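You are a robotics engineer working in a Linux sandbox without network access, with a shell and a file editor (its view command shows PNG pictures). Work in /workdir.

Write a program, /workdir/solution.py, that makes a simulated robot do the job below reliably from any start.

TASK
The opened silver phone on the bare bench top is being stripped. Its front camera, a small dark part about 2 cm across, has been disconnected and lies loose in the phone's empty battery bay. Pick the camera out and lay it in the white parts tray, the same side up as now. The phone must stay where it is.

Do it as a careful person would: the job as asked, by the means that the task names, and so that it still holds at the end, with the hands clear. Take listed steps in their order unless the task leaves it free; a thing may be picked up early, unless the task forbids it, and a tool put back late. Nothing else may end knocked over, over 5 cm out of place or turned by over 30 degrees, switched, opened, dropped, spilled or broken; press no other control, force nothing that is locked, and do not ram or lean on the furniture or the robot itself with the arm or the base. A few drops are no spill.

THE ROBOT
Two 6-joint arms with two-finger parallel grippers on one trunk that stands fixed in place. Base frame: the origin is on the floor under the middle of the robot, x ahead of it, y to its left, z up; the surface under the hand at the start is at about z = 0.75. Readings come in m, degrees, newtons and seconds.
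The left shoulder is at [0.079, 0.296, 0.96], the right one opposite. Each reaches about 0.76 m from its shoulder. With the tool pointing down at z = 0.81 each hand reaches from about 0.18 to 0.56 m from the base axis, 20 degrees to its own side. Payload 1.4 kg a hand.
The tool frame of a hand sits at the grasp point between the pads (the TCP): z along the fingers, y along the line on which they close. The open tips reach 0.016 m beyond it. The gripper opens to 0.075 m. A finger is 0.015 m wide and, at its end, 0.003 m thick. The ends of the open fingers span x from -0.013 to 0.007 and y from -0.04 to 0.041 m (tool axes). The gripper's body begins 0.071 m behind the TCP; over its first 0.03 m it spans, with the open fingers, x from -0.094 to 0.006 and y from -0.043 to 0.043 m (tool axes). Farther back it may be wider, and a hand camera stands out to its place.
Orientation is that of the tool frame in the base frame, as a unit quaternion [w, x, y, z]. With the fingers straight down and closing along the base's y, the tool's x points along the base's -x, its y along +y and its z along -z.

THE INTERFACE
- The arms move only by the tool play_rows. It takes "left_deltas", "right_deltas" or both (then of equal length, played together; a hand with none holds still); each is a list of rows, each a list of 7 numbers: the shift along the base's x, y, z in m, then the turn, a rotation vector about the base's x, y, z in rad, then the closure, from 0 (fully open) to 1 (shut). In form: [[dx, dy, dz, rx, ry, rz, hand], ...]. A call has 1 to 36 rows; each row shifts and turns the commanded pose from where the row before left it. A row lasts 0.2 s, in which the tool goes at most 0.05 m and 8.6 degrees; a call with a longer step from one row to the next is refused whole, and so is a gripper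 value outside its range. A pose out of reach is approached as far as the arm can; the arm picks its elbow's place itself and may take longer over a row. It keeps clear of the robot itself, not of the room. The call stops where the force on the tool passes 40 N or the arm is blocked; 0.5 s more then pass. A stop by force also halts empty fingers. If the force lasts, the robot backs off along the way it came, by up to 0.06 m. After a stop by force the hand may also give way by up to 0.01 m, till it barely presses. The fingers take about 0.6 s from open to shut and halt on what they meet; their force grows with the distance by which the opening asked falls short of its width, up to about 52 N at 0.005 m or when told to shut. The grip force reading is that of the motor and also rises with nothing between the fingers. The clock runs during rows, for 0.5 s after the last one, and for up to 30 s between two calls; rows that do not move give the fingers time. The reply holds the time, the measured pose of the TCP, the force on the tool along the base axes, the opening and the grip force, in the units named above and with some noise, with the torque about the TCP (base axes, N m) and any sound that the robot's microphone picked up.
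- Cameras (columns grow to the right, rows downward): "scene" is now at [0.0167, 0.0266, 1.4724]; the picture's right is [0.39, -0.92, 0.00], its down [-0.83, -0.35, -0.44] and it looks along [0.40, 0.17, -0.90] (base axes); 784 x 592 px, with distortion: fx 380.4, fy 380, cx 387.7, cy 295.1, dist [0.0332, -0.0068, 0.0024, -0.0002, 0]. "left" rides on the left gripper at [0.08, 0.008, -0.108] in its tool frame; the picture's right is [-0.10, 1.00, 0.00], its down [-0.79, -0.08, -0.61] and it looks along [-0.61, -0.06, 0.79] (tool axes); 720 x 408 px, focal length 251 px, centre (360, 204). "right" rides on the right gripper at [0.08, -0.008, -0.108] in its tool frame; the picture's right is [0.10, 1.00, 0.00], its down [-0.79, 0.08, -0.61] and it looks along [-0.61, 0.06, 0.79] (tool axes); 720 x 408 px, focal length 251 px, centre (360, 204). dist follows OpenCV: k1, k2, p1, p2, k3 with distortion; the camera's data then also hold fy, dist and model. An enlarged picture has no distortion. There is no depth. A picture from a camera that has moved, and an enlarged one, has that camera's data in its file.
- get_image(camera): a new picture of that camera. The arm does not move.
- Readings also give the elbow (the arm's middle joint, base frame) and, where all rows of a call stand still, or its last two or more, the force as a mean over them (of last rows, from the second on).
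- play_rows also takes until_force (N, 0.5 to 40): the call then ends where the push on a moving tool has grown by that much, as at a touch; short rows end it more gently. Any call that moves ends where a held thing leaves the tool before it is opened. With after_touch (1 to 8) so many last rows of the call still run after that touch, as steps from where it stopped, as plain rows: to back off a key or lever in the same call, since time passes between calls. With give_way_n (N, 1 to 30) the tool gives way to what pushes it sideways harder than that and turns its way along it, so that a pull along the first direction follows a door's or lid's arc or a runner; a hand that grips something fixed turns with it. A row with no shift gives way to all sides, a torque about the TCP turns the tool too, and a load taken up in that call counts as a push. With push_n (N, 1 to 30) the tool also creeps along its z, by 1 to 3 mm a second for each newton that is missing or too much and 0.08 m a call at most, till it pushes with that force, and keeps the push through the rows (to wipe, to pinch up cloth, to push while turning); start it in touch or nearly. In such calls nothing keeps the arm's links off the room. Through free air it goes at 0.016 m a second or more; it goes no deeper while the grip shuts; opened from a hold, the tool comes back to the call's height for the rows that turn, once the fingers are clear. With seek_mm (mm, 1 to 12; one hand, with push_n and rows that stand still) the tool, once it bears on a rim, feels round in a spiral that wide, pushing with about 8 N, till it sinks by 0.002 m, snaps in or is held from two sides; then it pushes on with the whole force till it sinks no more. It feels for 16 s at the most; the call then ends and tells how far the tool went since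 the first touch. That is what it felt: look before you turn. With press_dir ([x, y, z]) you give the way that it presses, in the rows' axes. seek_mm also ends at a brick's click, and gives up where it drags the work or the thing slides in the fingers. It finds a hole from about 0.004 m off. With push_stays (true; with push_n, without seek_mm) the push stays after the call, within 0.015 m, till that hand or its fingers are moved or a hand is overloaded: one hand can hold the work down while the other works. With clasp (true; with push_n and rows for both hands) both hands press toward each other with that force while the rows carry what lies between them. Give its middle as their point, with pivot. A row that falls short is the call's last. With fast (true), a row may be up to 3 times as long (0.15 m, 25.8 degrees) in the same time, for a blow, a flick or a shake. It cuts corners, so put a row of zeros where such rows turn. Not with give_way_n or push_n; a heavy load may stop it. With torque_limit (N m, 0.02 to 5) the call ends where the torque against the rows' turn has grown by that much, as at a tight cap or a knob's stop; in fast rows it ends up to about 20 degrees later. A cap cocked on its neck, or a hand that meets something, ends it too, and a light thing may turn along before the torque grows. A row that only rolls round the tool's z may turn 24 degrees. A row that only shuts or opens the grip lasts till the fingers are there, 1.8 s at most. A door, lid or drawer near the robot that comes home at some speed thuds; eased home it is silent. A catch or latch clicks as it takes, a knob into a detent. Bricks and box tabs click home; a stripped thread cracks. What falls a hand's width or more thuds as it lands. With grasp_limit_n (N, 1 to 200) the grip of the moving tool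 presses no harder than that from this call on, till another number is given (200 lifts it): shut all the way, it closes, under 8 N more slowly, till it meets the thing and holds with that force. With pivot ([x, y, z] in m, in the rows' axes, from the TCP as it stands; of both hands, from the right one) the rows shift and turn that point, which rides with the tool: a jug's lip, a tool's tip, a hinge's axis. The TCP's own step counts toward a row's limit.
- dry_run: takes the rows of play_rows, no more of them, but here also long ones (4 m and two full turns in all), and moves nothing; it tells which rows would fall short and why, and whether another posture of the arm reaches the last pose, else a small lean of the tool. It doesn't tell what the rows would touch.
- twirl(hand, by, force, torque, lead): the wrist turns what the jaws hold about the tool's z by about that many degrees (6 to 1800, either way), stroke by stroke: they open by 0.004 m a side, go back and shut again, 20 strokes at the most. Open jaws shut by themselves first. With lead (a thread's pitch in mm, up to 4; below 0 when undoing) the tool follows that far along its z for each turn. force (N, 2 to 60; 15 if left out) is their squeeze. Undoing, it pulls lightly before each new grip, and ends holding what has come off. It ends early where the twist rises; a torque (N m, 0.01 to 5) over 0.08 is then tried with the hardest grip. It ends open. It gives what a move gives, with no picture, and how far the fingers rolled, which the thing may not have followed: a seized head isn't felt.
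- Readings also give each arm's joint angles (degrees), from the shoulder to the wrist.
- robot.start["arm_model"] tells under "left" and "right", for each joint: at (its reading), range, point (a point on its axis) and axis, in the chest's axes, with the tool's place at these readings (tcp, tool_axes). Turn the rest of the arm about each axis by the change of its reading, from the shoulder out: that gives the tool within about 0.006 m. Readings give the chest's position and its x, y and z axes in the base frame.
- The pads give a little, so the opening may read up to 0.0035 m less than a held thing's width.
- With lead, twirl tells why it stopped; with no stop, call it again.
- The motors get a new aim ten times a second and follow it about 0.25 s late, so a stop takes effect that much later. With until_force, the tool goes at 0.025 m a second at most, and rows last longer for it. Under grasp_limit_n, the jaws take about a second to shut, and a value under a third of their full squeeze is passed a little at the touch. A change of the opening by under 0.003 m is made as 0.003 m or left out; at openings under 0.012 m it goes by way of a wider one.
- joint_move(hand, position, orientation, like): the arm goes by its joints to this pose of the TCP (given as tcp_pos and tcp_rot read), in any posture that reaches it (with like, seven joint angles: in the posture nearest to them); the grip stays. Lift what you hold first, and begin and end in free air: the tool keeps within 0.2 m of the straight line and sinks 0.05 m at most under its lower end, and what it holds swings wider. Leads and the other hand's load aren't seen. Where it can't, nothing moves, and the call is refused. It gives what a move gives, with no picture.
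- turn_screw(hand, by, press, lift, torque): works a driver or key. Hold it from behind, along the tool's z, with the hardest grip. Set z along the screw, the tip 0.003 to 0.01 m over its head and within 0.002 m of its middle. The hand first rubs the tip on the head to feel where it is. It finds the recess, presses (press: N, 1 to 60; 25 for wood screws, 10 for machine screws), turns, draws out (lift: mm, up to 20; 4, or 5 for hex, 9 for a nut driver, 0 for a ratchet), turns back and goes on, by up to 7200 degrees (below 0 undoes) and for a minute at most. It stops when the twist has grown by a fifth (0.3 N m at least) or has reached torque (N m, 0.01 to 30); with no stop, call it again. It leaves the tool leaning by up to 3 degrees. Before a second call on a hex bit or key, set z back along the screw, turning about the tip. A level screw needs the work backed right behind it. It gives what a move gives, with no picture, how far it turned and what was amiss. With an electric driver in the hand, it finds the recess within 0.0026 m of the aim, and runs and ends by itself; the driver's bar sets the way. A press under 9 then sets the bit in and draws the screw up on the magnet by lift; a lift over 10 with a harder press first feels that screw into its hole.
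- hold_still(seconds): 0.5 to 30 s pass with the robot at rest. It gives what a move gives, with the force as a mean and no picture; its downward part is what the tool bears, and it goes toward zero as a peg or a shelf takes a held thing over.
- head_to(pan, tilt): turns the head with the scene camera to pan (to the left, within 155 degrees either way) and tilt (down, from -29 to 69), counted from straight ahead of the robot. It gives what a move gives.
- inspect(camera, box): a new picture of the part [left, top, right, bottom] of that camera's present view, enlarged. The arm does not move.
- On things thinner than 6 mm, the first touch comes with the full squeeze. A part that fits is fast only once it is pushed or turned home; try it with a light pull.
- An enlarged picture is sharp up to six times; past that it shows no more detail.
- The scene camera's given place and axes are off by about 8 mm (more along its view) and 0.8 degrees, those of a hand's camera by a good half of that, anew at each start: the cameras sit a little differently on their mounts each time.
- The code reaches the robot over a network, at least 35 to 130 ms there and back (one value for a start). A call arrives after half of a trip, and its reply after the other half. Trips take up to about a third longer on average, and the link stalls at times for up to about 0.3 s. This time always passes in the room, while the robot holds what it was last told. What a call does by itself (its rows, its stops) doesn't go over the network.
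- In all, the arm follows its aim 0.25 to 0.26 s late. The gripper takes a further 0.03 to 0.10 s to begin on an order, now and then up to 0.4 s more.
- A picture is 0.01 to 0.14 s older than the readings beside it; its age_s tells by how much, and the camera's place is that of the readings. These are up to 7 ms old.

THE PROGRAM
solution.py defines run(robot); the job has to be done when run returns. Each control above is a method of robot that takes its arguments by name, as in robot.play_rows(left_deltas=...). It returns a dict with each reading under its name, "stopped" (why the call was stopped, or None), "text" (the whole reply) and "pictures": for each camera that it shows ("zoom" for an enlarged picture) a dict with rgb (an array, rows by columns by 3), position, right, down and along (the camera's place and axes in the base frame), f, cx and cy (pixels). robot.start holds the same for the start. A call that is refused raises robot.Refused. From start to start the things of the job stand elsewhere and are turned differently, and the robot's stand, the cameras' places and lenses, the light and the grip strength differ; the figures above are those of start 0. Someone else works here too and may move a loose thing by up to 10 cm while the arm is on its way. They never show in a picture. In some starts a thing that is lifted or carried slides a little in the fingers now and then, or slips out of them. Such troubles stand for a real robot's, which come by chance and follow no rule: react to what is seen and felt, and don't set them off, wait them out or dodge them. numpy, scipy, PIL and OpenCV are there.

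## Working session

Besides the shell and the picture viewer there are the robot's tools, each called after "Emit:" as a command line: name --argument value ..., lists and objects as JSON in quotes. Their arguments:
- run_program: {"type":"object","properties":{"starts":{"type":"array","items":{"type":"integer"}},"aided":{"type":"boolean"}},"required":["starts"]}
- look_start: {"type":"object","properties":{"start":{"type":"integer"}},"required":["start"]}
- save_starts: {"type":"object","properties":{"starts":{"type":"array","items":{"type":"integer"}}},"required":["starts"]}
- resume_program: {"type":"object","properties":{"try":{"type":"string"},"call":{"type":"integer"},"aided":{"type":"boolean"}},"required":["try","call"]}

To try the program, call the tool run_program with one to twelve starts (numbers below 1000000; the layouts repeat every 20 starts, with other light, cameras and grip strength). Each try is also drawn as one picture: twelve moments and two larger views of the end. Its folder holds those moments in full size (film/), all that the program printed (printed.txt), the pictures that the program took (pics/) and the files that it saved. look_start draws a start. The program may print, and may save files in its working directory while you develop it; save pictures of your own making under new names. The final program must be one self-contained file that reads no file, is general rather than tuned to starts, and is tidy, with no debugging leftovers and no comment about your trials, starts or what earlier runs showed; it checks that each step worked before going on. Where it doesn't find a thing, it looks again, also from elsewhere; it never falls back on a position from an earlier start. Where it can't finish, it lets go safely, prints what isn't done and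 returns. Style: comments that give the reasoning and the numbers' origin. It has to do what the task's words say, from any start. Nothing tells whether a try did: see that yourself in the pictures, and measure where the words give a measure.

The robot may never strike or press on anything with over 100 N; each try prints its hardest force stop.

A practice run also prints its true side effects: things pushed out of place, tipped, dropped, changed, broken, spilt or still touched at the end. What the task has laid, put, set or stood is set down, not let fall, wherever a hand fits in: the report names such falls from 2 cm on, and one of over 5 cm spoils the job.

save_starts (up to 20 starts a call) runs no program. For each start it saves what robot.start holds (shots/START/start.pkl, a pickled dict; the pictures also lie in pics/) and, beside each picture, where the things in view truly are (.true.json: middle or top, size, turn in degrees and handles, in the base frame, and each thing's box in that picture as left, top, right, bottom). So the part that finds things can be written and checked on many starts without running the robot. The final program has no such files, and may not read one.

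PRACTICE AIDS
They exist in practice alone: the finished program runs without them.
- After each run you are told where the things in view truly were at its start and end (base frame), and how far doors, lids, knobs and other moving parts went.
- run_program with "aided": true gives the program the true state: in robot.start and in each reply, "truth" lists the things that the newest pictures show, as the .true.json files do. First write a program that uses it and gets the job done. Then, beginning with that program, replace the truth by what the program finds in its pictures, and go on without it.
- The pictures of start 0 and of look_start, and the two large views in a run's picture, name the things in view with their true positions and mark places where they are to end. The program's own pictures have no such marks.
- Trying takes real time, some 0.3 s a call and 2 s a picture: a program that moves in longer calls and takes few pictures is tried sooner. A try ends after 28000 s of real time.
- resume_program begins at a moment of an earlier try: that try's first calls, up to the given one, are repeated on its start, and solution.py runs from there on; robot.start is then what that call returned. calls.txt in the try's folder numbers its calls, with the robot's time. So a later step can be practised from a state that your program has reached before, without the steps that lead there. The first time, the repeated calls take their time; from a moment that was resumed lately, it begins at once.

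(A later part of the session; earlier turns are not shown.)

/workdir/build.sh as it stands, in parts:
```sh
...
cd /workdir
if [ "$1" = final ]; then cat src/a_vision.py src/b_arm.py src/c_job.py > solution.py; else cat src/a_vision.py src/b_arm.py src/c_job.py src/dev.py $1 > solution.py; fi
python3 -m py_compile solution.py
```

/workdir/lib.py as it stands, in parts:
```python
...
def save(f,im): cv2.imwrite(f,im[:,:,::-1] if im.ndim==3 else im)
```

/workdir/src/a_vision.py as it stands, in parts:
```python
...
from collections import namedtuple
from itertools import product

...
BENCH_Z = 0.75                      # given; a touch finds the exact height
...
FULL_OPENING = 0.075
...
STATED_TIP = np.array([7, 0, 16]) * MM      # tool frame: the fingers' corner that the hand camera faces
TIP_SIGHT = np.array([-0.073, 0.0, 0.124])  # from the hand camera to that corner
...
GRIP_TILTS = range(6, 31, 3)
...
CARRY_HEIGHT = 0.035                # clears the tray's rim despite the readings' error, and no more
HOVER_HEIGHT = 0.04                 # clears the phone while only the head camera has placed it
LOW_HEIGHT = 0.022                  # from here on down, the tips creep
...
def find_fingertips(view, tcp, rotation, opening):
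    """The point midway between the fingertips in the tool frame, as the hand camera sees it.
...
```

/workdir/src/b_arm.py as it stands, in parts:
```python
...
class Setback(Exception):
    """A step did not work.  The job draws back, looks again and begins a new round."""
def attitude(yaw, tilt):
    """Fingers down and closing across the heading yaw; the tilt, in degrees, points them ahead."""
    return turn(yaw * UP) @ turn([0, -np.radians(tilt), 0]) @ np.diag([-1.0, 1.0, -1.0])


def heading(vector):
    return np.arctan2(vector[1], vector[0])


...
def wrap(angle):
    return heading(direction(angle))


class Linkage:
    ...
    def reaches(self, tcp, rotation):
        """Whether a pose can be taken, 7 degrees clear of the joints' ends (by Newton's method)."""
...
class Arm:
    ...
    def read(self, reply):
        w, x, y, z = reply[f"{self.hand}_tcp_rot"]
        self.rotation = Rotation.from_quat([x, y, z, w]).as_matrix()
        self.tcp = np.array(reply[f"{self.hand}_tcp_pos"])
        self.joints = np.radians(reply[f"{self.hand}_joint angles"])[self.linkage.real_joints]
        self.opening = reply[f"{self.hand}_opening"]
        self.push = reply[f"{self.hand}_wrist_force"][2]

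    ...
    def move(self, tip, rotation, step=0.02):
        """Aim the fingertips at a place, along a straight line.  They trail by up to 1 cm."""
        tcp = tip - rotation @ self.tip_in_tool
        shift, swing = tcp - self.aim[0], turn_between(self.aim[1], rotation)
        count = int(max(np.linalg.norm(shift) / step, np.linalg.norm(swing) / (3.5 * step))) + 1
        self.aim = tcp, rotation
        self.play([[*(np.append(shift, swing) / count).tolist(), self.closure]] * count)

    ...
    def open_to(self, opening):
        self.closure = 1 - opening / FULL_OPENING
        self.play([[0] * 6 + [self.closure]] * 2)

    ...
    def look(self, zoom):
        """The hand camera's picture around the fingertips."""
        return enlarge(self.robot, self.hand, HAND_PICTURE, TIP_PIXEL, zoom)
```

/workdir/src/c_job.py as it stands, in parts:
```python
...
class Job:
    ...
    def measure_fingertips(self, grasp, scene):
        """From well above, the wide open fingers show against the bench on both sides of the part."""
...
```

```bash
cd /workdir; cat src/b_arm.py
```

```text
# ---------------------------------------------------------------- arms

class Setback(Exception):
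    """A step did not work.  The job draws back, looks again and begins a new round."""


def attitude(yaw, tilt):
    """Fingers down and closing across the heading yaw; the tilt, in degrees, points them ahead."""
    return turn(yaw * UP) @ turn([0, -np.radians(tilt), 0]) @ np.diag([-1.0, 1.0, -1.0])


def heading(vector):
    return np.arctan2(vector[1], vector[0])


def direction(yaw):
    return np.array([np.cos(yaw), np.sin(yaw), 0.0])


def wrap(angle):
    return heading(direction(angle))


class Linkage:
    """An arm's joints as the robot states them, to plan reach and to know where the links are."""

    def __init__(self, start, hand):
        model = start["arm_model"][hand]
        chest, origin = np.array(start["chest axes"]), np.array(start["chest position"])
        self.real_joints = np.any(model["axis"], axis=1)
        self.joints = np.radians(model["at"])[self.real_joints]
        self.limits = np.radians(model["range"])[self.real_joints]
        self.points = np.array(model["point"])[self.real_joints] @ chest + origin
        self.axes = np.array(model["axis"])[self.real_joints] @ chest
        self.tcp = np.array(model["tcp"]) @ chest + origin
        self.rotation = Rotation.from_matrix((model["tool_axes"] @ chest).T).as_matrix()

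    def pose(self, joints):
        """The TCP, the tool's rotation, and a point and the direction of each joint's axis."""
        rotation, shift, points, axes = np.eye(3), np.zeros(3), [], []
        steps = turn(self.axes * (joints - self.joints)[:, None])
        for point, axis, step in zip(self.points, self.axes, steps):
            points.append(rotation @ point + shift)
            axes.append(rotation @ axis)
            shift, rotation = shift + rotation @ (point - step @ point), rotation @ step
        return rotation @ self.tcp + shift, rotation @ self.rotation, np.array(points), np.array(axes)

    def reaches(self, tcp, rotation):
        """Whether a pose can be taken, 7 degrees clear of the joints' ends (by Newton's method)."""
        limits = self.limits + np.radians([7, -7])
        limits[2, 0] = np.radians(25)       # a straighter elbow is too coarse for fine work
        joints = self.joints
        for _ in range(40):
            at, turned, points, axes = self.pose(joints)
            error = np.append(tcp - at, turn_between(turned, rotation))
            if np.abs(error).max() < 1e-4:
                return True
            jacobian = np.hstack([np.cross(axes, at - points), axes])
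            step = np.linalg.solve(jacobian @ jacobian.T + 1e-6 * np.eye(6), jacobian @ error)
            joints = np.clip(joints + step * min(1, 0.4 / np.abs(step).max()), *limits.T)
        return False


class Arm:
    """One arm, steered by the point between its fingertips, in the frame of its own readings."""

    def __init__(self, robot, hand):
        self.robot, self.hand = robot, hand
        self.linkage = Linkage(robot.start, hand)
        self.tip_in_tool = STATED_TIP
        self.skew = np.eye(3)           # true attitude = skew @ read attitude
        self.offset = np.zeros(3)       # a place in the readings, less that place by the head camera
        self.closure = 0.0
        self.friction = 1.5             # N; the push that is read while the hand sinks freely
        self.read(robot.start)
        self.aim = self.tcp, self.rotation

    def read(self, reply):
        w, x, y, z = reply[f"{self.hand}_tcp_rot"]
        self.rotation = Rotation.from_quat([x, y, z, w]).as_matrix()
        self.tcp = np.array(reply[f"{self.hand}_tcp_pos"])
        self.joints = np.radians(reply[f"{self.hand}_joint angles"])[self.linkage.real_joints]
        self.opening = reply[f"{self.hand}_opening"]
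        self.push = reply[f"{self.hand}_wrist_force"][2]

    @property
    def tip(self):
        return self.tcp + self.rotation @ self.tip_in_tool

    @property
    def aimed_tip(self):
        return self.aim[0] + self.aim[1] @ self.tip_in_tool

    @property
    def holding(self):
        return self.closure == 1.0 and self.opening > 2 * MM

    def outward(self, place):
        """The heading from the shoulder to a place; the wrist is then in the middle of its range."""
        return heading(place[:2] - self.linkage.points[0, :2])

    def can_work(self, spot, rotation):
        """Whether the fingertips reach a spot and the air above it, with 12 mm to spare."""
        tcp = spot + 0.012 * direction(self.outward(spot)) - rotation @ self.tip_in_tool
        return all(self.linkage.reaches(tcp + rise * UP, rotation) for rise in (HOVER_HEIGHT, -TRAIL))

    def outline(self):
        """Points along the arm, from the shoulder to the gripper's body."""
        corners = np.vstack([self.linkage.pose(self.joints)[2], self.tcp - 0.08 * self.rotation[:, 2]])
        return np.linspace(corners[:-1], corners[1:], 8).reshape(-1, 3)

    def play(self, rows, **options):
        for first in range(0, len(rows), 36):
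            reply = self.robot.play_rows(**{f"{self.hand}_deltas": rows[first:first + 36]}, **options)
            self.read(reply)
            if reply["stopped"] or "out of reach" in reply["text"]:
                self.aim = self.tcp, self.rotation
                raise Setback(f"the {self.hand} arm: {reply['stopped'] or 'out of reach'}")

    def move(self, tip, rotation, step=0.02):
        """Aim the fingertips at a place, along a straight line.  They trail by up to 1 cm."""
        tcp = tip - rotation @ self.tip_in_tool
        shift, swing = tcp - self.aim[0], turn_between(self.aim[1], rotation)
        count = int(max(np.linalg.norm(shift) / step, np.linalg.norm(swing) / (3.5 * step))) + 1
        self.aim = tcp, rotation
        self.play([[*(np.append(shift, swing) / count).tolist(), self.closure]] * count)

    def hover(self, place):
        self.move(place.spot + CARRY_HEIGHT * UP, attitude(place.yaw, place.tilt))

    def creep(self, xy, rise):
        """One small step up or down that also takes out half of the sideways error from xy."""
        self.move(self.aimed_tip + np.append(0.5 * (xy - self.tip[:2]), rise), self.aim[1])

    def ease_off(self):
        """Take back the aim's lead, so that the tips neither press nor drag."""
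        self.move(np.append(self.tip[:2], max(self.tip[2], self.aimed_tip[2])), self.aim[1], step=SLOW)

    def rise(self, height):
        """Straight up, creeping while the tips are between the phone's or the tray's walls."""
        start = self.tip
        self.ease_off()
        while self.tip[2] < start[2] + min(height, 0.01):
            self.creep(start[:2], 2 * CREEP if self.tip[2] < start[2] + 1 * MM else CREEP)
        if height > 0.01:
            self.move(self.aimed_tip + (start[2] + height - self.tip[2]) * UP, self.aim[1], step=SLOW)

    def lower(self, spot, height):
        """Sink toward a spot till the tips are this high over it (False) or touch something (True).

        The joints' friction alone reads as up to 3 N and can hold the tips for four steps, so a touch
        needs both signs: the tips stay put (three steps are enough at the expected height), and the
        force is well over that of free sinking.  At 0.45 N per mm the push is then 3 to 5 N.
        """
        lowest, stalled = self.tip[2], 0
        while self.tip[2] > spot[2] + height:
            self.creep(spot[:2], -CREEP)
            stalled += 1
            if self.tip[2] < lowest - 1 * MM:
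                lowest, stalled = self.tip[2], 0
                self.friction += 0.3 * (self.push - self.friction)
            stuck = stalled >= (3 if self.tip[2] < spot[2] + 1 * MM else 5)
            if stuck and self.push > self.friction + 2 or self.push > FIRM_PUSH:
                self.move(self.aimed_tip + max(stalled - 2, 1) * CREEP * UP, self.aim[1])    # a light push stays
                return True
        return False

    def touch_down(self, spot):
        if not self.lower(spot, -0.025):
            raise Setback("the fingertips found no surface")

    def drag_down(self, ahead):
        """Sink on a slant, so that what touches the bench first is left behind, till the push is firm."""
        for _ in range(45):
            self.move(self.aimed_tip + CREEP * (1.5 * ahead - UP), self.aim[1])
            if self.push > PIVOT_PUSH:
                return self.ease_off()
        raise Setback("the fingertips found no surface")

    def open_to(self, opening):
        self.closure = 1 - opening / FULL_OPENING
        self.play([[0] * 6 + [self.closure]] * 2)

    def let_go(self):
        self.open_to(self.opening + 2 * FINGER_GAP)

    def shut(self, force=GRIP_FORCE):
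        self.closure = 1.0
        self.play([[0] * 6 + [self.closure]] * 2, grasp_limit_n=force)

    def grip_and_lift(self, grip):
        """The opening tells whether the part is held; the pads give, so it may read a little less."""
        before = self.opening
        self.shut()
        if not grip.least_width < self.opening < grip.width + 2.5 * MM:
            self.open_to(before)        # a finger that stood on the phone takes it back as far as it dragged it
            raise Setback("the fingers did not close on the part")
        self.rise(CARRY_HEIGHT)
        if not self.holding:
            raise Setback("the part slipped out of the fingers")

    def look(self, zoom):
        """The hand camera's picture around the fingertips."""
        return enlarge(self.robot, self.hand, HAND_PICTURE, TIP_PIXEL, zoom)
```

```bash
cd /workdir; cat src/c_job.py; cat src/dev.py; cat src/exp7.py; cat brief.sh
```

```text
# ---------------------------------------------------------------- planning

Scene = namedtuple("Scene", "phone bay features tray clutter part")
Grasp = namedtuple("Grasp", "arm grip yaw tilt release")
Release = namedtuple("Release", "spot yaw tilt")


def part_margin(part, box):
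    """How far the whole part lies inside a box; negative if some of it is outside."""
    return min(margin_inside(part.xy + point, box) for point in part_points(FLEX, part.yaw, part.look.lens_up))


def ground(scene):
    """The height of what the part lies on, and the boxes whose sides are walls to the fingers."""
    xy = scene.part.xy
    if part_margin(scene.part, scene.bay) > -2 * MM:
        return BAY_FLOOR, [scene.bay]
    if margin_inside(xy, scene.phone) > 0:      # on the boards or leaning on them, so it stands out above them
        return BOARD_TOP, []
    if margin_inside(xy, scene.tray) > 0:
        return TRAY_FLOOR, [scene.tray._replace(size=np.array(TRAY_SIZE) - 2 * TRAY_WALL)]
    return 0.0, [scene.phone, scene.tray]


def edge_grip(turn, handicap):
    """A grip on the flex's outer edges.  It is the surer, the more nearly the points that the pads
    meet lie opposite each other; the tips stand 3 mm short of the nearer one."""
    along, across = (FLEX @ flat_turn(turn)).T
    met = [along[np.abs(across - edge) < 0.3].mean() for edge in (across.min(), across.max())]
    middle = flat_turn(turn) @ (min(met) - 3, (across.min() + across.max()) / 2)
    return Grip(turn, middle, EDGE_WIDTH, np.ptp(across) * MM, handicap + 5 * np.ptp(met))


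def grips(lens_up):
    """The grip of choice for either side up, and edge grips all round for where it does not fit."""
    first = CUBE_GRIP if lens_up else edge_grip(WING_AHEAD, 0)
    return [first] + [edge_grip(turn, 80) for turn in np.radians(np.arange(-180, 180, 15))]


def grip_place(part, grip):
    """Where the fingertips go for a grip, and their heading."""
    ahead = part_points(direction(grip.turn)[:2], part.yaw, part.look.lens_up)
    return part.xy + part_points(grip.middle, part.yaw, part.look.lens_up), heading(ahead)


def room_for_fingers(scene, grip):
    """The least distance from the half open fingers to a wall; negative if they would stand on it."""
    xy, yaw = grip_place(scene.part, grip)
    span = grip.width + 2 * (FINGER_GAP + TIP_THICKNESS)
    corners = xy + rectangle((FINGER_WIDTH, span), (FINGER_WIDTH / 2, 0)) @ flat_turn(yaw).T
    return min((np.sign(margin_inside(scene.part.xy, box)) * margin_inside(corner, box)
                for box in ground(scene)[1] for corner in corners), default=np.inf)


def tray_release(arm, tray, tilts):
    """Where and with which of these tilts an arm lets go in the tray; None if it is out of reach.

    Tilt gives reach, and so does stopping short of the middle; 2 mm of that count as a degree.
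    """
    yaw = arm.outward(tray.xy)
    for _, short, tilt in sorted((tilt + short / 2, short, tilt) for short in (0, 10, 20) for tilt in tilts):
        spot = np.append(tray.xy, BENCH_Z + TRAY_FLOOR) - short * MM * direction(yaw)
        if margin_inside(spot[:2], tray) > TRAY_MARGIN and arm.can_work(spot + arm.offset, attitude(yaw, tilt)):
            return Release(spot + arm.offset, yaw, tilt)
    return None


def bench_release(arm, other, phone, tray, tilts):
    """A bare spot between phone and tray from which the other hand can take the part on, or None."""
    for tilt in tilts:
        for xy in np.linspace(tray.xy, phone.xy, 20):
            spot, yaw = np.append(xy, BENCH_Z), (arm.outward(xy) + other.outward(xy)) / 2
            if (max(margin_inside(xy, phone), margin_inside(xy, tray)) < -TRAY_MARGIN
                    and arm.can_work(spot + arm.offset, attitude(yaw, tilt))
                    and other.can_work(spot, attitude(yaw, GRIP_TILTS[-3]))):
                return Release(spot + arm.offset, yaw, tilt)
    return None


def turning_place(arm, scene):
    """The spot and heading with most room for turning the part over, or None.

    The spots lie close around the phone, where there is bench.  The hand can lean back only when it
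    heads 30 degrees or more off its arm; heading to the left leaves the part handy for the cube grip.
    """
    options = []
    along, radius = TURNING_ROOM.T
    for local in product(np.linspace(-0.1, 0.1, 9), np.linspace(-0.16, 0.16, 17)):
        xy = scene.phone.xy + flat_turn(scene.phone.yaw) @ local
        for yaw in arm.outward(xy) + np.radians(np.arange(30, 101, 10)):
            room = scene.clutter.query(xy + np.outer(along, direction(yaw)[:2]))[0] - radius
            options.append((room.min(), Release(np.append(xy, BENCH_Z) + arm.offset, yaw, GRIP_TILTS[0])))
    for room, place in sorted(options, key=lambda option: -option[0]):
        lane = [place.spot + ahead * direction(place.yaw) for ahead in (-RUN_UP, RUN_UP / 2)]
        if (room > 0 and all(arm.can_work(spot, attitude(place.yaw, BACK_TILT)) for spot in lane)
                and arm.can_work(place.spot, attitude(arm.outward(place.spot), STEEP_TILT))):
            return place
    return None


def plan_grasp(arm, grip, spot, yaw, release):
    """A cost and the most upright grasp that reaches the spot and suits the release, if there is one.

    An upright grip is the surest.  More tilt at the release tips the part up by the difference; it
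    sinks back flat when it is set down.  A hand with no release of its own is the last choice.
    """
    for tilt in GRIP_TILTS:
        tipping = max(release.tilt - tilt, 0) if release else 0
        if tipping <= TIPPING and arm.can_work(spot, arm.skew.T @ attitude(yaw, tilt)):
            return tilt ** 2 / 8 + (tipping if release else 200), Grasp(arm, grip, yaw, tilt, release)
    return np.inf, None


def choose_grasp(arms, scene, missed):
    """The hand and grip that cost least.  missed holds the headings of grips that have just failed."""
    lens_up = scene.part.look.lens_up
    releases = [tray_release(arm, scene.tray, RELEASE_TILTS) if lens_up else turning_place(arm, scene)
                for arm in arms]
    least_cost, best = np.inf, None
    for grip in grips(lens_up):
        xy, yaw = grip_place(scene.part, grip)
        # Walls are known to about 2 mm.  Coming 2 mm too near one outweighs the grip of choice, and
        # so do two misses at about this heading.
        handicap = (grip.handicap + 45 * max(2 - room_for_fingers(scene, grip) / MM, 0)
                    + 60 * sum(abs(wrap(yaw - miss)) < np.radians(20) for miss in missed))
        for arm, release in zip(arms, releases):
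            if handicap < least_cost:
                spot = np.append(xy, BENCH_Z + ground(scene)[0]) + arm.offset
                cost, grasp = plan_grasp(arm, grip, spot, yaw, release)
                if cost + handicap < least_cost:
                    least_cost, best = cost + handicap, grasp
    if best is None:
        raise Setback("neither hand reaches the part")
    return best


def release_tilts(grasp):
    return [tilt for tilt in RELEASE_TILTS if 0 <= tilt - grasp.tilt <= TIPPING]


# ---------------------------------------------------------------- the job

class Job:
    def __init__(self, robot):
        self.robot = robot
        self.arms = [Arm(robot, "left"), Arm(robot, "right")]
        self.last_place = None      # where the part was last seen or left the fingers
        self.origin = None          # the way to put it back where it was last picked up
        self.missed = []            # headings of the grips that failed since it was last lifted

    def other(self, arm):
        return self.arms[arm is self.arms[0]]

    def head_view(self):
        return View(self.robot.get_image(camera="scene")["pictures"]["scene"])

    def head_zoom(self, view, xy):
        return enlarge(self.robot, "scene", view.size, view.project(np.append(xy, BENCH_Z)), 6)

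    def leave_part(self, arm):
        arm.let_go()
        self.last_place = (arm.tip - arm.offset)[:2]

    def clear_hands(self):
        """Put back what is still held, then go straight up and beside the trunk, out of the head's view."""
        for arm, side in zip(self.arms, (1, -1)):
            if arm.holding and self.origin:
                origin, self.origin = self.origin, None     # if that fails too, the hand just opens
                arm.rise(origin.spot[2] + CARRY_HEIGHT - arm.tip[2])
                self.set_down(arm, origin)
            if arm.closure == 1.0:
                self.leave_part(arm)
            if arm.tip[2] < BENCH_Z + 0.025:
                arm.rise(CARRY_HEIGHT)
            park = PARK * (1, side, 1)
            if np.linalg.norm(arm.tip - park) > 0.03:
                arm.move(park, attitude(0, 0))

    def survey(self):
        """Phone, tray and part by the head camera, if need be from other angles of the head."""
        for pan, tilt in HEAD_ANGLES:
            self.robot.head_to(pan=pan, tilt=tilt)
            view = self.head_view()
            phone, tray = find_phone(view, *WORK_AREA), find_tray(view, *WORK_AREA)
            if phone is None or tray is None:
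                continue
            close_up = self.head_zoom(view, phone.xy)
            phone = find_phone(close_up, phone.xy, 0.11) or phone
            # An enlarged picture covers 0.12 m around its middle, more than a thing may be moved.
            for xy in (self.last_place, phone.xy, tray.xy):
                if xy is not None:
                    part = find_part(close_up if xy is phone.xy else self.head_zoom(view, xy), xy, 0.12)
                    if part is not None:
                        self.last_place = part.xy
                        return Scene(phone, find_bay(close_up, phone), phone_features(close_up, phone.xy, 0.08),
                                     tray, find_clutter(view), part)
        raise Setback("the phone, the tray or the part is not in sight")

    def measure_fingertips(self, grasp, scene):
        """From well above, the wide open fingers show against the bench on both sides of the part."""
        arm, outward = grasp.arm, grasp.arm.outward(scene.part.xy)
        # This high up, the arm reaches only with the hand within 45 degrees of its own heading.
        rotation = attitude(outward + np.clip(wrap(grasp.yaw - outward), -np.pi / 4, np.pi / 4), GRIP_TILTS[0])
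        sight = rotation @ TIP_SIGHT
        arm.open_to(FULL_OPENING)
        for height, aside in ((0.15, -0.01), (0.12, 0.03), (0.18, -0.04)):
            behind_tips = np.append(scene.part.xy, BENCH_Z) + aside * rotation[:, 1]
            arm.move(behind_tips + sight * height / sight[2], rotation)
            tip = find_fingertips(arm.look(2.5), arm.tcp, arm.rotation, arm.opening)
            if tip is not None:
                # The tips truly are about where stated, so the bench seems shifted as much as they do.
                arm.tip_in_tool, arm.offset = tip, rotation @ (tip - STATED_TIP)
                return
        raise Setback("the fingertips do not show clearly")

    def sight_part(self, grasp, scene, spot, zoom, floor_z=None):
        """The part by the hand camera: the grip's place in the arm's readings, and its heading.

        Until the floor has been felt, its height and the hand's skew come from the phone's picture.
        """
        arm, radius = grasp.arm, 0.02       # too near for one of the phone's fittings to be mistaken for it
        view = arm.look(zoom)
        if floor_z is None:
            located = locate_camera(view, scene.phone, scene.features)
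            if located:
                skew, position = located
                offset = view.turned(skew, arm.tip).position - position
                if np.linalg.norm(offset) > 0.04:       # more than head camera and arm err together
                    raise Setback("the phone is not where it was")
                arm.skew, arm.offset = skew, offset
                spot = scene.part.xy + offset[:2]
            else:
                radius = 0.04
            floor_z = BENCH_Z + ground(scene)[0] + arm.offset[2]
        view, spot = view.turned(arm.skew, arm.tip), np.append(spot[:2], floor_z)
        fit = max((fit_part(view, look, spot, radius, scene.part.yaw, 30) for look in LOOKS
                   if look.lens_up == scene.part.look.lens_up), key=lambda found: found.score)
        if fit.score < 0.5:                 # fingers and walls may hide some of it
            raise Setback("the part is not where it was")
        xy, yaw = grip_place(scene.part._replace(xy=fit.xy, yaw=fit.yaw), grasp.grip)
        return np.append(xy, floor_z), yaw

    def approach(self, grasp, scene):
        """Bring the half open fingers over the part, looking twice on the way."""
        arm = grasp.arm
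        if arm.tip_in_tool is STATED_TIP:
            self.measure_fingertips(grasp, scene)
        arm.open_to(grasp.grip.width + 2 * FINGER_GAP)
        xy, yaw = grip_place(scene.part, grasp.grip)
        spot = np.append(xy, BENCH_Z + ground(scene)[0]) + arm.offset
        for height, zoom in ((HOVER_HEIGHT, 2), (LOW_HEIGHT, 3)):
            _, grasp = plan_grasp(arm, grasp.grip, spot, yaw, grasp.release)
            if grasp is None:
                raise Setback("the part is out of reach")
            arm.move(spot + height * UP, arm.skew.T @ attitude(yaw, grasp.tilt))
            spot, yaw = self.sight_part(grasp, scene, spot, zoom)
        return grasp, spot

    def straddle(self, grasp, scene, spot):
        """Set the fingertips on the floor on both sides of the part; gives the floor's height."""
        arm, frame, floor_z = grasp.arm, turn(grasp.yaw * UP), None
        aim = GRIP_AIM * frame[:, 0]
        for _ in range(4):
            arm.lower(spot + aim, 0.01)
            spot, _ = self.sight_part(grasp, scene, spot, 3, floor_z)
            if floor_z is None:
                arm.touch_down(spot + aim)
            else:
                arm.lower(spot + aim, 1 * MM)       # no second push, which can make the tips slide
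            spot, _ = self.sight_part(grasp, scene, spot, 3, floor_z or arm.tip[2])
            along, across, height = (arm.tip - spot) @ frame
            if abs(across) < GRIP_PLAY:             # so neither finger stands on the part
                floor_z = spot[2]
                if GRIP_RANGE[0] < along < GRIP_RANGE[1] and height < 1.5 * MM:
                    return floor_z
            arm.rise(0.01)
        raise Setback("the fingers did not come down beside the part")

    def pick(self, scene):
        """Grip the part and lift it; gives the grasp as made."""
        grasp = choose_grasp(self.arms, scene, self.missed)
        arm = grasp.arm
        self.missed.append(grasp.yaw)
        grasp, spot = self.approach(grasp, scene)
        floor_z = self.straddle(grasp, scene, spot)
        arm.offset[2] = floor_z - BENCH_Z - ground(scene)[0]
        self.origin = Release(np.append(arm.tip[:2], floor_z), grasp.yaw, grasp.tilt)
        arm.grip_and_lift(grasp.grip)
        self.missed.clear()
        return grasp

    def carry(self, grasp, scene):
        """Take the part over the tray, and follow the tray if it is moved meanwhile."""
        arm, tray, tilts = grasp.arm, scene.tray, release_tilts(grasp)
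        for _ in range(3):
            release = tray_release(arm, tray, tilts) or bench_release(arm, self.other(arm), scene.phone, tray, tilts)
            if release is None:
                break
            # The second place, back where the part came from, leaves the head a free view.
            for place in (release, self.origin):
                arm.hover(place)
                seen = find_tray(self.head_view(), tray.xy, 0.2, arm.outline(), least_score=0.5)
                if seen is not None:
                    break
            else:
                break
            if np.linalg.norm(seen.xy - tray.xy) < 0.01:
                return release
            tray = seen
        raise Setback("the tray cannot be seen or reached")

    def set_down(self, arm, release):
        arm.hover(release)
        arm.move(release.spot + LOW_HEIGHT * UP, arm.aim[1], step=SLOW)
        arm.touch_down(release.spot)
        self.leave_part(arm)

    def turn_over(self, grasp):
        """Turn a part that is held lens down, wing ahead, onto its back.

        The hand can pitch by 70 degrees before its camera or its body comes near the bench.  So it
        grips the part anew from behind and leans back, which points the wing nearly straight down.
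        Dragged along the bench in a loose grip, the wing then swings on past the vertical, and the
        part sinks onto its back when it is let go.
        """
        arm, place = grasp.arm, grasp.release
        self.set_down(arm, Release(place.spot, arm.outward(place.spot), STEEP_TILT))
        start = arm.tip - RUN_UP * direction(place.yaw) + HOVER_HEIGHT * UP
        arm.grip_and_lift(grasp.grip)
        arm.move(start, attitude(place.yaw, BACK_TILT))
        arm.shut(LOOSE_GRIP)
        arm.drag_down(direction(place.yaw))
        self.leave_part(arm)

    def advance(self, scene):
        """Pick the part up and bring it one step nearer to lying lens up in the tray."""
        grasp = self.pick(scene)
        arm = grasp.arm
        if scene.part.look.lens_up:
            self.set_down(arm, self.carry(grasp, scene))
        elif grasp.release is None:         # this hand has no room to turn it over
            relay = bench_release(arm, self.other(arm), scene.phone, scene.tray, release_tilts(grasp))
            self.set_down(arm, relay or self.origin)
        elif np.isclose(grasp.grip.turn, WING_AHEAD):
            self.turn_over(grasp)
        else:
            # Lay it so that this grip and the next, wing ahead, each take half of the turn between
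            # them.  By way of the arm's own heading, the wrist turns the right way round.
            place = Release(grasp.release.spot, arm.outward(grasp.release.spot), grasp.tilt)
            arm.hover(place)
            self.set_down(arm, place._replace(yaw=place.yaw - wrap(grasp.grip.turn - WING_AHEAD) / 2))


def run(robot):
    job = Job(robot)
    for rounds_left in reversed(range(ROUNDS)):
        try:
            job.clear_hands()
            scene = job.survey()
            if scene.part.look.lens_up and part_margin(scene.part, scene.tray) > 2 * MM:
                print("The front camera lies in the parts tray, lens up.")
                return
            if rounds_left > 1:     # the last rounds only let go, draw back and check
                job.advance(scene)
        except (Setback, robot.Refused) as setback:
            print(f"Looking again: {setback}")
    print("Not done: the front camera was not seen lying lens up in the parts tray.")


# ======== DEV LOGGING (not part of the final program)
import builtins as _bi, traceback as _tb, functools as _ft, time as _time, pickle as _pk
_LOG = open("dev.txt", "w") if __name__ != "offline" else None
def _fmt(v):
    if isinstance(v, Found): return "Found(%s %.0f %.2f)" % (_fmt(v.xy), np.degrees(v.yaw), v.score)
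    if isinstance(v, Box): return "Box(%s %.0f)" % (_fmt(v.xy), np.degrees(v.yaw))
    if isinstance(v, Grasp): return "Grasp(%s %.0f %.0f g%.0f)" % (v.arm.hand, np.degrees(v.yaw), v.tilt, np.degrees(v.grip.turn))
    if isinstance(v, Part): return "Part(%s %.0f %s)" % (_fmt(v.xy), np.degrees(v.yaw), LOOKS.index(v.look))
    if isinstance(v, Release): return "Release(%s %.0f %.0f)" % (_fmt(v.spot), np.degrees(v.yaw), v.tilt)
    if isinstance(v, np.ndarray) and v.size <= 3: return str(np.round(v * 1e3, 1).tolist())
    if isinstance(v, np.ndarray) and v.shape == (3, 3): return "R" + str(np.round(np.degrees(turn_between(np.eye(3), v)), 1).tolist())
    if isinstance(v, tuple): return "(" + ", ".join(_fmt(x) for x in v) + ")"
    if isinstance(v, float): return "%.4f" % v
    if isinstance(v, np.ndarray): return "arr%s" % (v.shape,)
    return str(v)[:60]
def _say(*a):
    _bi.print(*a, file=_LOG, flush=True)
def _wrap(owner, name, after):
    f = owner[name] if isinstance(owner, dict) else getattr(owner, name)
    @_ft.wraps(f)
    def g(*a, **k):
        try:
            r = f(*a, **k)
        except Exception as e:
            _say("!!", name, repr(e)); raise
        after(name, a, k, r)
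        return r
    if isinstance(owner, dict): owner[name] = g
    else: setattr(owner, name, g)
for _n in ("find_phone", "find_part", "find_tray", "find_fingertips", "locate_camera", "choose_grasp", "bench_release", "find_bay", "turning_place"):
    _wrap(globals(), _n, lambda n, a, k, r: _say("  ", n, _fmt(r)))
_wrap(globals(), "choose_grasp", lambda n, a, k, r: _say("   choose_grasp room %.1f floor %.0f" % (room_for_fingers(a[1], r.grip) * 1e3, ground(a[1])[0] * 1e3), "cube" if r.grip is CUBE_GRIP else "edge"))
_wrap(globals(), "fit_part", lambda n, a, k, r: _say("  ", n, LOOKS.index(a[1]), _fmt(r)))
def _moved(n, a, k, r):
    arm = a[0]
    _say("   move", arm.hand[0], "tip", _fmt(arm.tip), "lead", _fmt(arm.tip - a[1]), "open %.1f" % (arm.opening * 1e3), "Fz", arm._r[arm.hand + "_wrist_force"][2], "t", arm._r["time"])
_wrap(Arm, "move", _moved)
_wrap(Arm, "read", lambda n, a, k, r: setattr(a[0], "_r", a[1]))
for _n in ("shut", "open_to", "touch_down", "rise"):
    _wrap(Arm, _n, lambda n, a, k, r: _say(n, "tip", _fmt(a[0].tip), "open %.1f" % (a[0].opening * 1e3), "grip", a[0]._r[a[0].hand + "_grip_force"]))
_wrap(Job, "sight_part", lambda n, a, k, r: _say(n, "tip-spot", _fmt((a[1].arm.tip - r[0]) @ turn(a[1].yaw * UP)), "yaw %.0f" % np.degrees(r[1]), "offset", _fmt(a[1].arm.offset)))
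for _n in [n for n in dir(Job) if not n.startswith("_") and n not in ("sight_part", "head_view", "head_zoom", "survey", "other")]:
    _wrap(Job, _n, lambda n, a, k, r: _say("==", n, _fmt(r)))
class _Spy:
    def __init__(self, robot): self._robot, self.start, self.Refused, self.n = robot, robot.start, robot.Refused, 0
    def __getattr__(self, name):
        def call(**k):
            r = getattr(self._robot, name)(**k); self.n += 1
            if r.get("stopped"): _say("STOPPED", r["stopped"])
            if name in ("inspect", "get_image"):
                _say("  #%d" % self.n, name, k.get("camera"), " ".join("%s %s %.0f t%s" % (t["name"][-6:], _fmt(np.array(t["centre"])), t["yaw"], t.get("tilt")) for t in r.get("truth", []) if t["name"] in ("front camera", "parts tray") or (t["name"] == "opened phone" and t["centre"][2] < 0.77)))
            return r
        return call
_run = run
def _resumed(robot):
    if "left_tcp_pos" not in robot.start or "right_tcp_pos" not in robot.start:
        robot.start.update({k: v for k, v in robot.hold_still(seconds=0.5).items() if k not in robot.start})
def run(robot):
    _resumed(robot)
    t = _time.process_time()
    try: _run(_Spy(robot))
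    except Exception as e: _say(_tb.format_exc()); _bi.print('CRASH', repr(e)[:150])
    finally: _say("cpu %.0f" % (_time.process_time() - t))

_run0=_run; _Job=Job
def _truth(robot):
    r=robot.get_image(camera="scene")
    T={t["name"]:t for t in r.get("truth",[]) if t["name"]!="opened phone" or t["centre"][2]<0.77}
    return T
def _exp(robot):
    global Job, ROUNDS, print
    import builtins
    job=_Job(robot); Job=lambda r: job
    ROUNDS=10
    rng=np.random.default_rng(int(abs(robot.start["left_tcp_pos"][0]*1e4+robot.start["right_tcp_pos"][1]*1e6)))
    said=[]; print=lambda *a: said.append(a[0])
    home=None
    for n in range(5):
        try:
            job.clear_hands(); scene=job.survey()
            if home is None: home=scene.part.xy
            arms=job.arms; job.arms=arms[:1]
            try: grasp=job.pick(scene); arm=grasp.arm
            finally: job.arms=arms
            f=rng.choice([0,0.05,0.1,0.15,0.2,0.25,0.65,0.7,0.75])+rng.uniform(-0.03,0.03)
            line=scene.tray.xy-home; xy=home+f*line+rng.uniform(-0.012,0.012,2)
            v=np.append(line/np.linalg.norm(line),0)*rng.choice([0.004,0.016])
            yaw=(1-f)*0+f*arm.outward(xy)+rng.uniform(-0.5,0.5)
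            spot=np.append(xy,BENCH_Z+0.002)+arm.offset
            tilt=grasp.tilt+rng.uniform(0,20)
            arm.move(spot+CARRY_HEIGHT*UP-2*v,attitude(yaw,tilt))
            arm.aim=(arm.aim[0]+4*v,arm.aim[1]); arm.closure=0.7
            arm.play([[*v.tolist(),0,0,0,0.7]]*4)
            job.last_place=(arm.tip-arm.offset)[:2]
        except (Setback,robot.Refused) as e: builtins.print("(setup: %s)"%str(e)[:50])
        job.clear_hands(); T=_truth(robot); c=T.get("front camera"); p=T["opened phone"]; p0=np.array(p["centre"])
        _say("=========== DROP",n)
        desc="%s z%.0f t%s y%.0f"%(np.round((np.array(c["centre"])-p0)[:2]*1e3).astype(int).tolist(),c["centre"][2]*1e3-750,c.get("tilt"),c["yaw"]+90) if c else "unseen"
        said.clear(); k=robot.n; _run0(robot); T=_truth(robot); c=T.get("front camera",{})
        short=[s.replace("Looking again: ","").replace("the ","")[:22] if "held thing" not in s else "slip" for s in said]
        builtins.print(n,desc,"->",short[:-1],"OK" if said[-1].startswith("The front") else "FAIL","t%s"%c.get("tilt"),robot.n-k,"ph",np.round(np.linalg.norm(np.array(T["opened phone"]["centre"])-p0)*1e3))
        if not said[-1].startswith("The front"): return
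_run=_exp
#!/bin/bash
# brief.sh RUNDIR : the main events of a try
grep -E "^(!!|STOPPED|== (approach|turn_over|set_down|carry|advance)|shut|   find_part|   choose_grasp|   bench_release|cpu)|get_image scene|^sight_part" runs/$1/dev.txt | grep -v "^!! \(move\|rise\|advance\)" | sed -E 's/ phone \[[^]]*\] -?[0-9]+ t[0-9]+//; s/ s tray.*//; s/offset.*//; s/get_image scene//' | awk '/^sight_part/{ if ($0 ~ /, -?[01]\.[0-9]\] yaw/) print; next} {print}' | cut -c1-${2:-130}
```

```bash
cd /workdir; ls runs | tail -8; grep -n -B4 -A1 "find_fingertips" runs/036_start30/dev.txt | grep -E "find_fingertips|inspect" | cut -c1-120; echo; grep -n -B4 -A1 "find_fingertips" runs/036_start31/dev.txt | grep -E "find_fingertips|inspect" | cut -c1-120; ls runs/036_start30/pics | head -50; cat lib.py mont.py
```

```text
035_start30
035_start31
035_start32
035_start33
036_start30
036_start31
036_start32
036_start33
18-  #8 inspect right camera [426.0, 49.0, 753.0] -90 t0  phone [430.0, 40.0, 753.0] -90 t0 s tray [356.0, -98.0, 757.0]
19:   find_fingertips [-0.4, -0.9, 16.5]
386-  #245 inspect left camera [411.0, -31.0, 752.0] 42 t180  phone [427.0, 39.0, 753.0] -88 t0 s tray [356.0, -98.0, 75
387:   find_fingertips None
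389-  #247 inspect left camera [411.0, -31.0, 752.0] 42 t180  phone [427.0, 39.0, 753.0] -88 t0 s tray [356.0, -98.0, 75
390:   find_fingertips None
392-  #249 inspect left camera [411.0, -31.0, 752.0] 42 t180  phone [427.0, 39.0, 753.0] -88 t0 s tray [356.0, -98.0, 75
393:   find_fingertips None
417-  #257 inspect left camera [411.0, -31.0, 752.0] 42 t180  phone [427.0, 39.0, 753.0] -88 t0 s tray [356.0, -98.0, 75
418:   find_fingertips None
420-  #259 inspect left camera [411.0, -31.0, 752.0] 42 t180  phone [427.0, 39.0, 753.0] -88 t0 s tray [356.0, -98.0, 75
421:   find_fingertips None
423-  #261 inspect left camera [411.0, -31.0, 752.0] 42 t180  phone [427.0, 39.0, 753.0] -88 t0 s tray [356.0, -98.0, 75
424:   find_fingertips [12.7, -3.3, 8.5]

18-  #8 inspect left camera [476.0, 149.0, 753.0] -90 t0  phone [480.0, 140.0, 753.0] -90 t0 s tray [456.0, -30.0, 757.0
19:   find_fingertips None
21-  #10 inspect left camera [476.0, 149.0, 753.0] -90 t0  phone [480.0, 140.0, 753.0] -90 t0 s tray [456.0, -30.0, 757.
22:   find_fingertips None
24-  #12 inspect left camera [476.0, 149.0, 753.0] -90 t0  phone [480.0, 140.0, 753.0] -90 t0 s tray [456.0, -30.0, 757.
25:   find_fingertips [9.1, -5.3, 17.8]
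242-  #144 inspect right camera [456.0, -28.0, 756.0] -136 t0  phone [480.0, 140.0, 753.0] -90 t0 s tray [455.0, -33.0, 
243:   find_fingertips [10.7, 2.0, 17.0]
000_left.json
000_left.png
000_right.json
000_right.png
000_scene.json
000_scene.png
005_scene.json
005_scene.png
006_zoom.json
006_zoom.png
010_zoom.json
010_zoom.png
014_zoom.json
014_zoom.png
016_zoom.json
016_zoom.png
028_zoom.json
028_zoom.png
040_zoom.json
040_zoom.png
056_scene.json
056_scene.png
058_scene.json
058_scene.png
059_zoom.json
059_zoom.png
060_zoom.json
060_zoom.png
065_zoom.json
065_zoom.png
067_zoom.json
067_zoom.png
079_zoom.json
079_zoom.png
090_zoom.json
090_zoom.png
106_scene.json
106_scene.png
107_zoom.json
107_zoom.png
108_zoom.json
108_zoom.png
112_zoom.json
112_zoom.png
115_zoom.json
115_zoom.png
128_zoom.json
128_zoom.png
140_zoom.json
140_zoom.png
import numpy as np, cv2, pickle, json
from scipy.spatial.transform import Rotation as Rot
def loadpic(base):
    j=json.load(open(base+'.json')); p={k:(np.array(v) if isinstance(v,list) else v) for k,v in j.items()}
    p['rgb']=cv2.imread(base+'.png')[:,:,::-1].copy(); return p
def project(p,X):
    d=np.asarray(X)-p['position']; z=d@p['along']; x=d@p['right']/z; y=d@p['down']/z
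    if p.get('dist') is not None:
        k1,k2,p1,p2,k3=p['dist']; r2=x*x+y*y; s=1+k1*r2+k2*r2*r2+k3*r2**3
        x,y=x*s+2*p1*x*y+p2*(r2+2*x*x), y*s+p1*(r2+2*y*y)+2*p2*x*y
    return np.stack([p['cx']+p['f']*x,p['cy']+p.get('fy',p['f'])*y],-1)
def rect(p,c,z,hx,hy,res):
    xs=c[0]+hx-np.arange(int(2*hx/res))*res; ys=c[1]+hy-np.arange(int(2*hy/res))*res
    X=np.stack(np.broadcast_arrays(xs[:,None],ys[None,:],z),-1)
    uv=project(p,X).astype(np.float32)-0.5
    return cv2.remap(p['rgb'],uv[...,0],uv[...,1],cv2.INTER_CUBIC)
def save(f,im): cv2.imwrite(f,im[:,:,::-1] if im.ndim==3 else im)
import sys
from PIL import Image, ImageDraw
out=sys.argv[1]; cols=int(sys.argv[2]); fs=sys.argv[3:]
ims=[Image.open(f).convert('RGB') for f in fs]
w=max(i.width for i in ims); h=max(i.height for i in ims)
rows=(len(ims)+cols-1)//cols
W=Image.new('RGB',(w*cols,h*rows))
d=ImageDraw.Draw(W)
for k,i in enumerate(ims):
    W.paste(i,((k%cols)*w,(k//cols)*h)); d.text(((k%cols)*w+3,(k//cols)*h+3),fs[k][-40:],fill=(255,255,0))
W.save(out)
```

```bash
cd /workdir; python3 - <<'E'
import json,glob
for r in ("036_start30","036_start31"):
    L=[]
    for f in sorted(glob.glob(f"runs/{r}/pics/*zoom.json")):
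        j=json.load(open(f))
        if abs(j['f']-251*2.5)<40: L.append(f[:-5]+".png")
    print(r,L)
E
```

```text
036_start30 ['runs/036_start30/pics/010_zoom.png', 'runs/036_start30/pics/277_zoom.png', 'runs/036_start30/pics/279_zoom.png', 'runs/036_start30/pics/282_zoom.png', 'runs/036_start30/pics/290_zoom.png', 'runs/036_start30/pics/292_zoom.png', 'runs/036_start30/pics/295_zoom.png']
036_start31 ['runs/036_start31/pics/010_zoom.png', 'runs/036_start31/pics/012_zoom.png', 'runs/036_start31/pics/015_zoom.png', 'runs/036_start31/pics/167_zoom.png']
```

```bash
cd /workdir; python3 mont.py pics/m.png 3 runs/036_start30/pics/{277,279,282,290,292,295}_zoom.png runs/036_start31/pics/{010,012,015}_zoom.png; python3 -c "
from PIL import Image; i=Image.open('/workdir/pics/m.png'); print(i.size); i.resize((1500,int(1500*i.height/i.width))).save('/workdir/pics/m.png')"
```

```text
(2160, 1224)
```

View /workdir/pics/m.png

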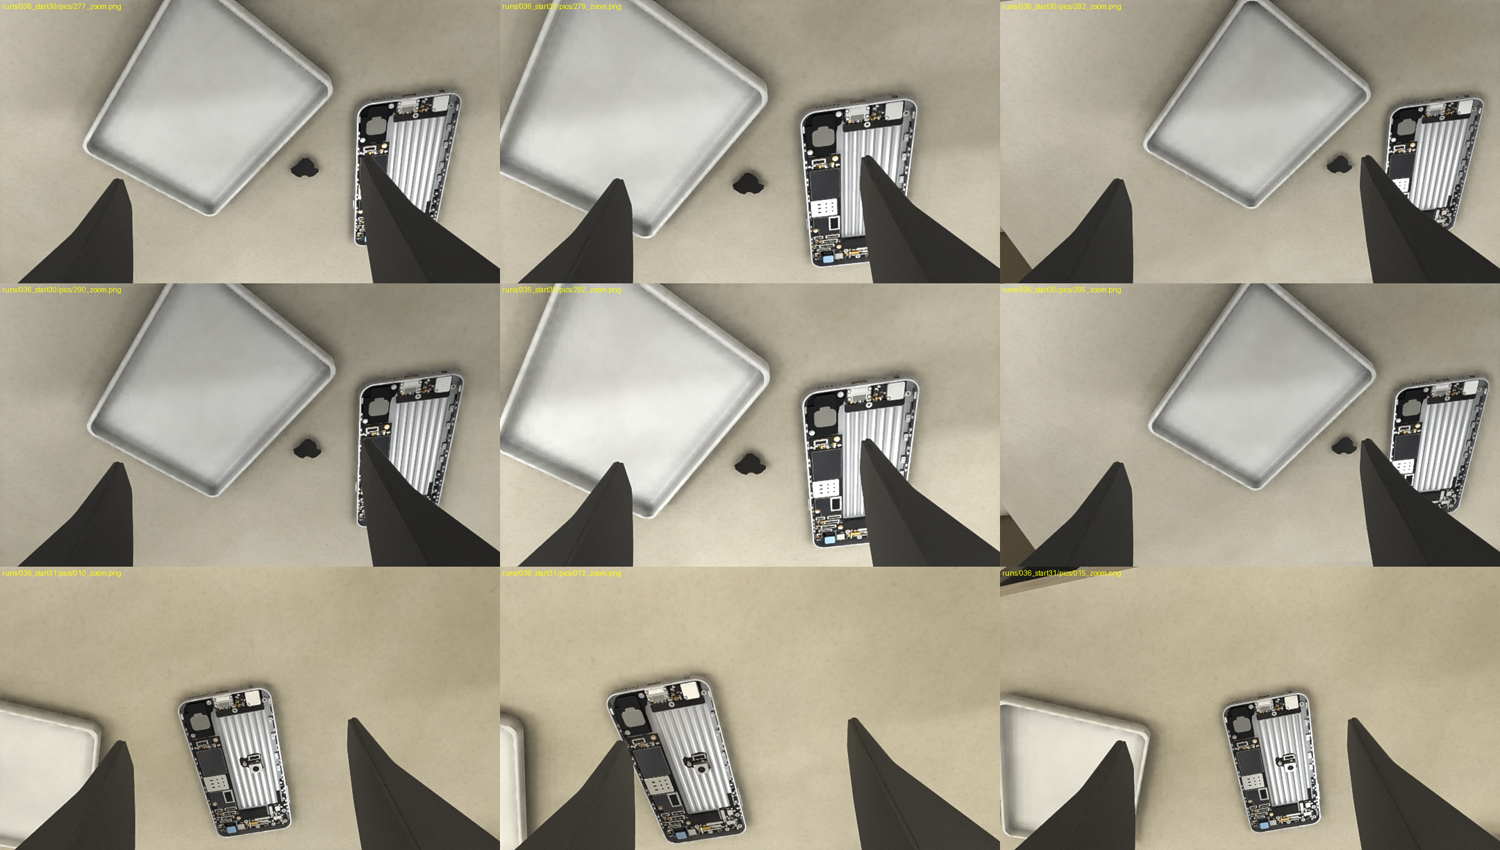

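```bash
cd /workdir; cp -r src src_036; python3 - <<'E'
import re
p='src/c_job.py'; s=open(p).read()
old=s[s.index("    def measure_fingertips"):s.index("    def sight_part")]
new='''    def measure_fingertips(self, grasp, scene):
        """Find the wide open fingers in the hand camera's picture."""
        arm, outward = grasp.arm, grasp.arm.outward(scene.part.xy)
        # High up, the arm reaches only with the hand within 45 degrees of its own heading.
        rotation = attitude(outward + np.clip(wrap(grasp.yaw - outward), -np.pi / 4, np.pi / 4), GRIP_TILTS[0])
        arm.open_to(FULL_OPENING)
        for place in islice(clear_views(arm, scene, rotation), 4):
            arm.move(place, rotation)
            tip = find_fingertips(arm.look(2.5), arm.tcp, arm.rotation, arm.opening)
            if tip is not None:
                # The tips truly are about where stated, so the bench seems shifted as much as they do.
                arm.tip_in_tool, arm.offset = tip, rotation @ (tip - STATED_TIP)
                return
        raise Setback("the fingertips do not show clearly")

'''
s=s.replace(old,new)
s=s.replace('''def plan_grasp(arm, grip''','''def clear_views(arm, scene, rotation):
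    """Places for the fingertips, best first, at which their camera sees them against bare bench."""
    sight = rotation @ TIP_SIGHT
    beyond = SHADOWLESS_HEIGHT / -sight[2]      # the bench's distance past the tips, per theirs from the camera
    spread = (1 + beyond) * FULL_OPENING / 2 * rotation[:2, 1]

    def merit(xy):
        """The line of sight errs by up to 3 cm; where there is room for that, nearer is better."""
        behind = np.array([xy + spread, xy - spread])
        room = min(*scene.clutter.query(behind)[0], *np.linalg.norm(behind - scene.part.xy, axis=1))
        return min(room, 0.05) - 0.1 * np.linalg.norm(xy - scene.phone.xy)

    for xy in sorted(scene.phone.xy + list(product(np.linspace(-0.12, 0.12, 9), repeat=2)), key=merit, reverse=True):
        place = np.append(xy, BENCH_Z) - beyond * sight
        if arm.linkage.reaches(place - rotation @ STATED_TIP, rotation):
            yield place


def plan_grasp(arm, grip''')
open(p,'w').write(s)
p='src/a_vision.py'; s=open(p).read()
s=s.replace("from itertools import product","from itertools import islice, product")
s=s.replace("HOVER_HEIGHT = 0.04 ","SHADOWLESS_HEIGHT = 0.15            # the fingers' own shadows no longer join them in the picture\nHOVER_HEIGHT = 0.04 ")
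open(p,'w').write(s)
E
./build.sh; cat t10.py | head -30; ls shots | head -50 | tr '\n' ' '
```

```text
import pickle,json,numpy as np,glob,time
import solution as S
from lib import loadpic
for d in ['020_start41','018_start66','018_start63','018_start39','017_start37','016_start40','020_start42','013_start34','013_start28']:
    v=S.View(loadpic(sorted(glob.glob(f'runs/{d}/pics/*scene.png'))[1][:-4]))
    k=int(d[9:])%20
    st=pickle.load(open(f'/workdir/shots/{k}/start.pkl','rb'))
    ph,tr=S.find_phone(v,*S.WORK_AREA),S.find_tray(v,*S.WORK_AREA)
    sc=S.Scene(ph,None,tr,S.find_clutter(v),None,0)
    out=[];t=time.time()
    for h in ('left','right'):
        r=S.turning_place(S.Arm(type('R',(),{'start':st}),h),sc)
        if r is not None:
            al,ra=S.TURNING_ROOM.T
            room=(sc.clutter.query(r.spot[:2]+np.outer(al,S.direction(r.yaw)[:2]))[0]-ra).min()
        out.append(None if r is None else (np.round((r.spot[:2]-ph.xy)*1e3).tolist(),round(np.degrees(r.yaw)),round(room*1e3)))
    print(d,ph.xy.round(2),out,round(time.time()-t,1))
0 1 10 11 12 13 14 15 16 17 18 19 2 3 4 5 6 7 8 9 
```

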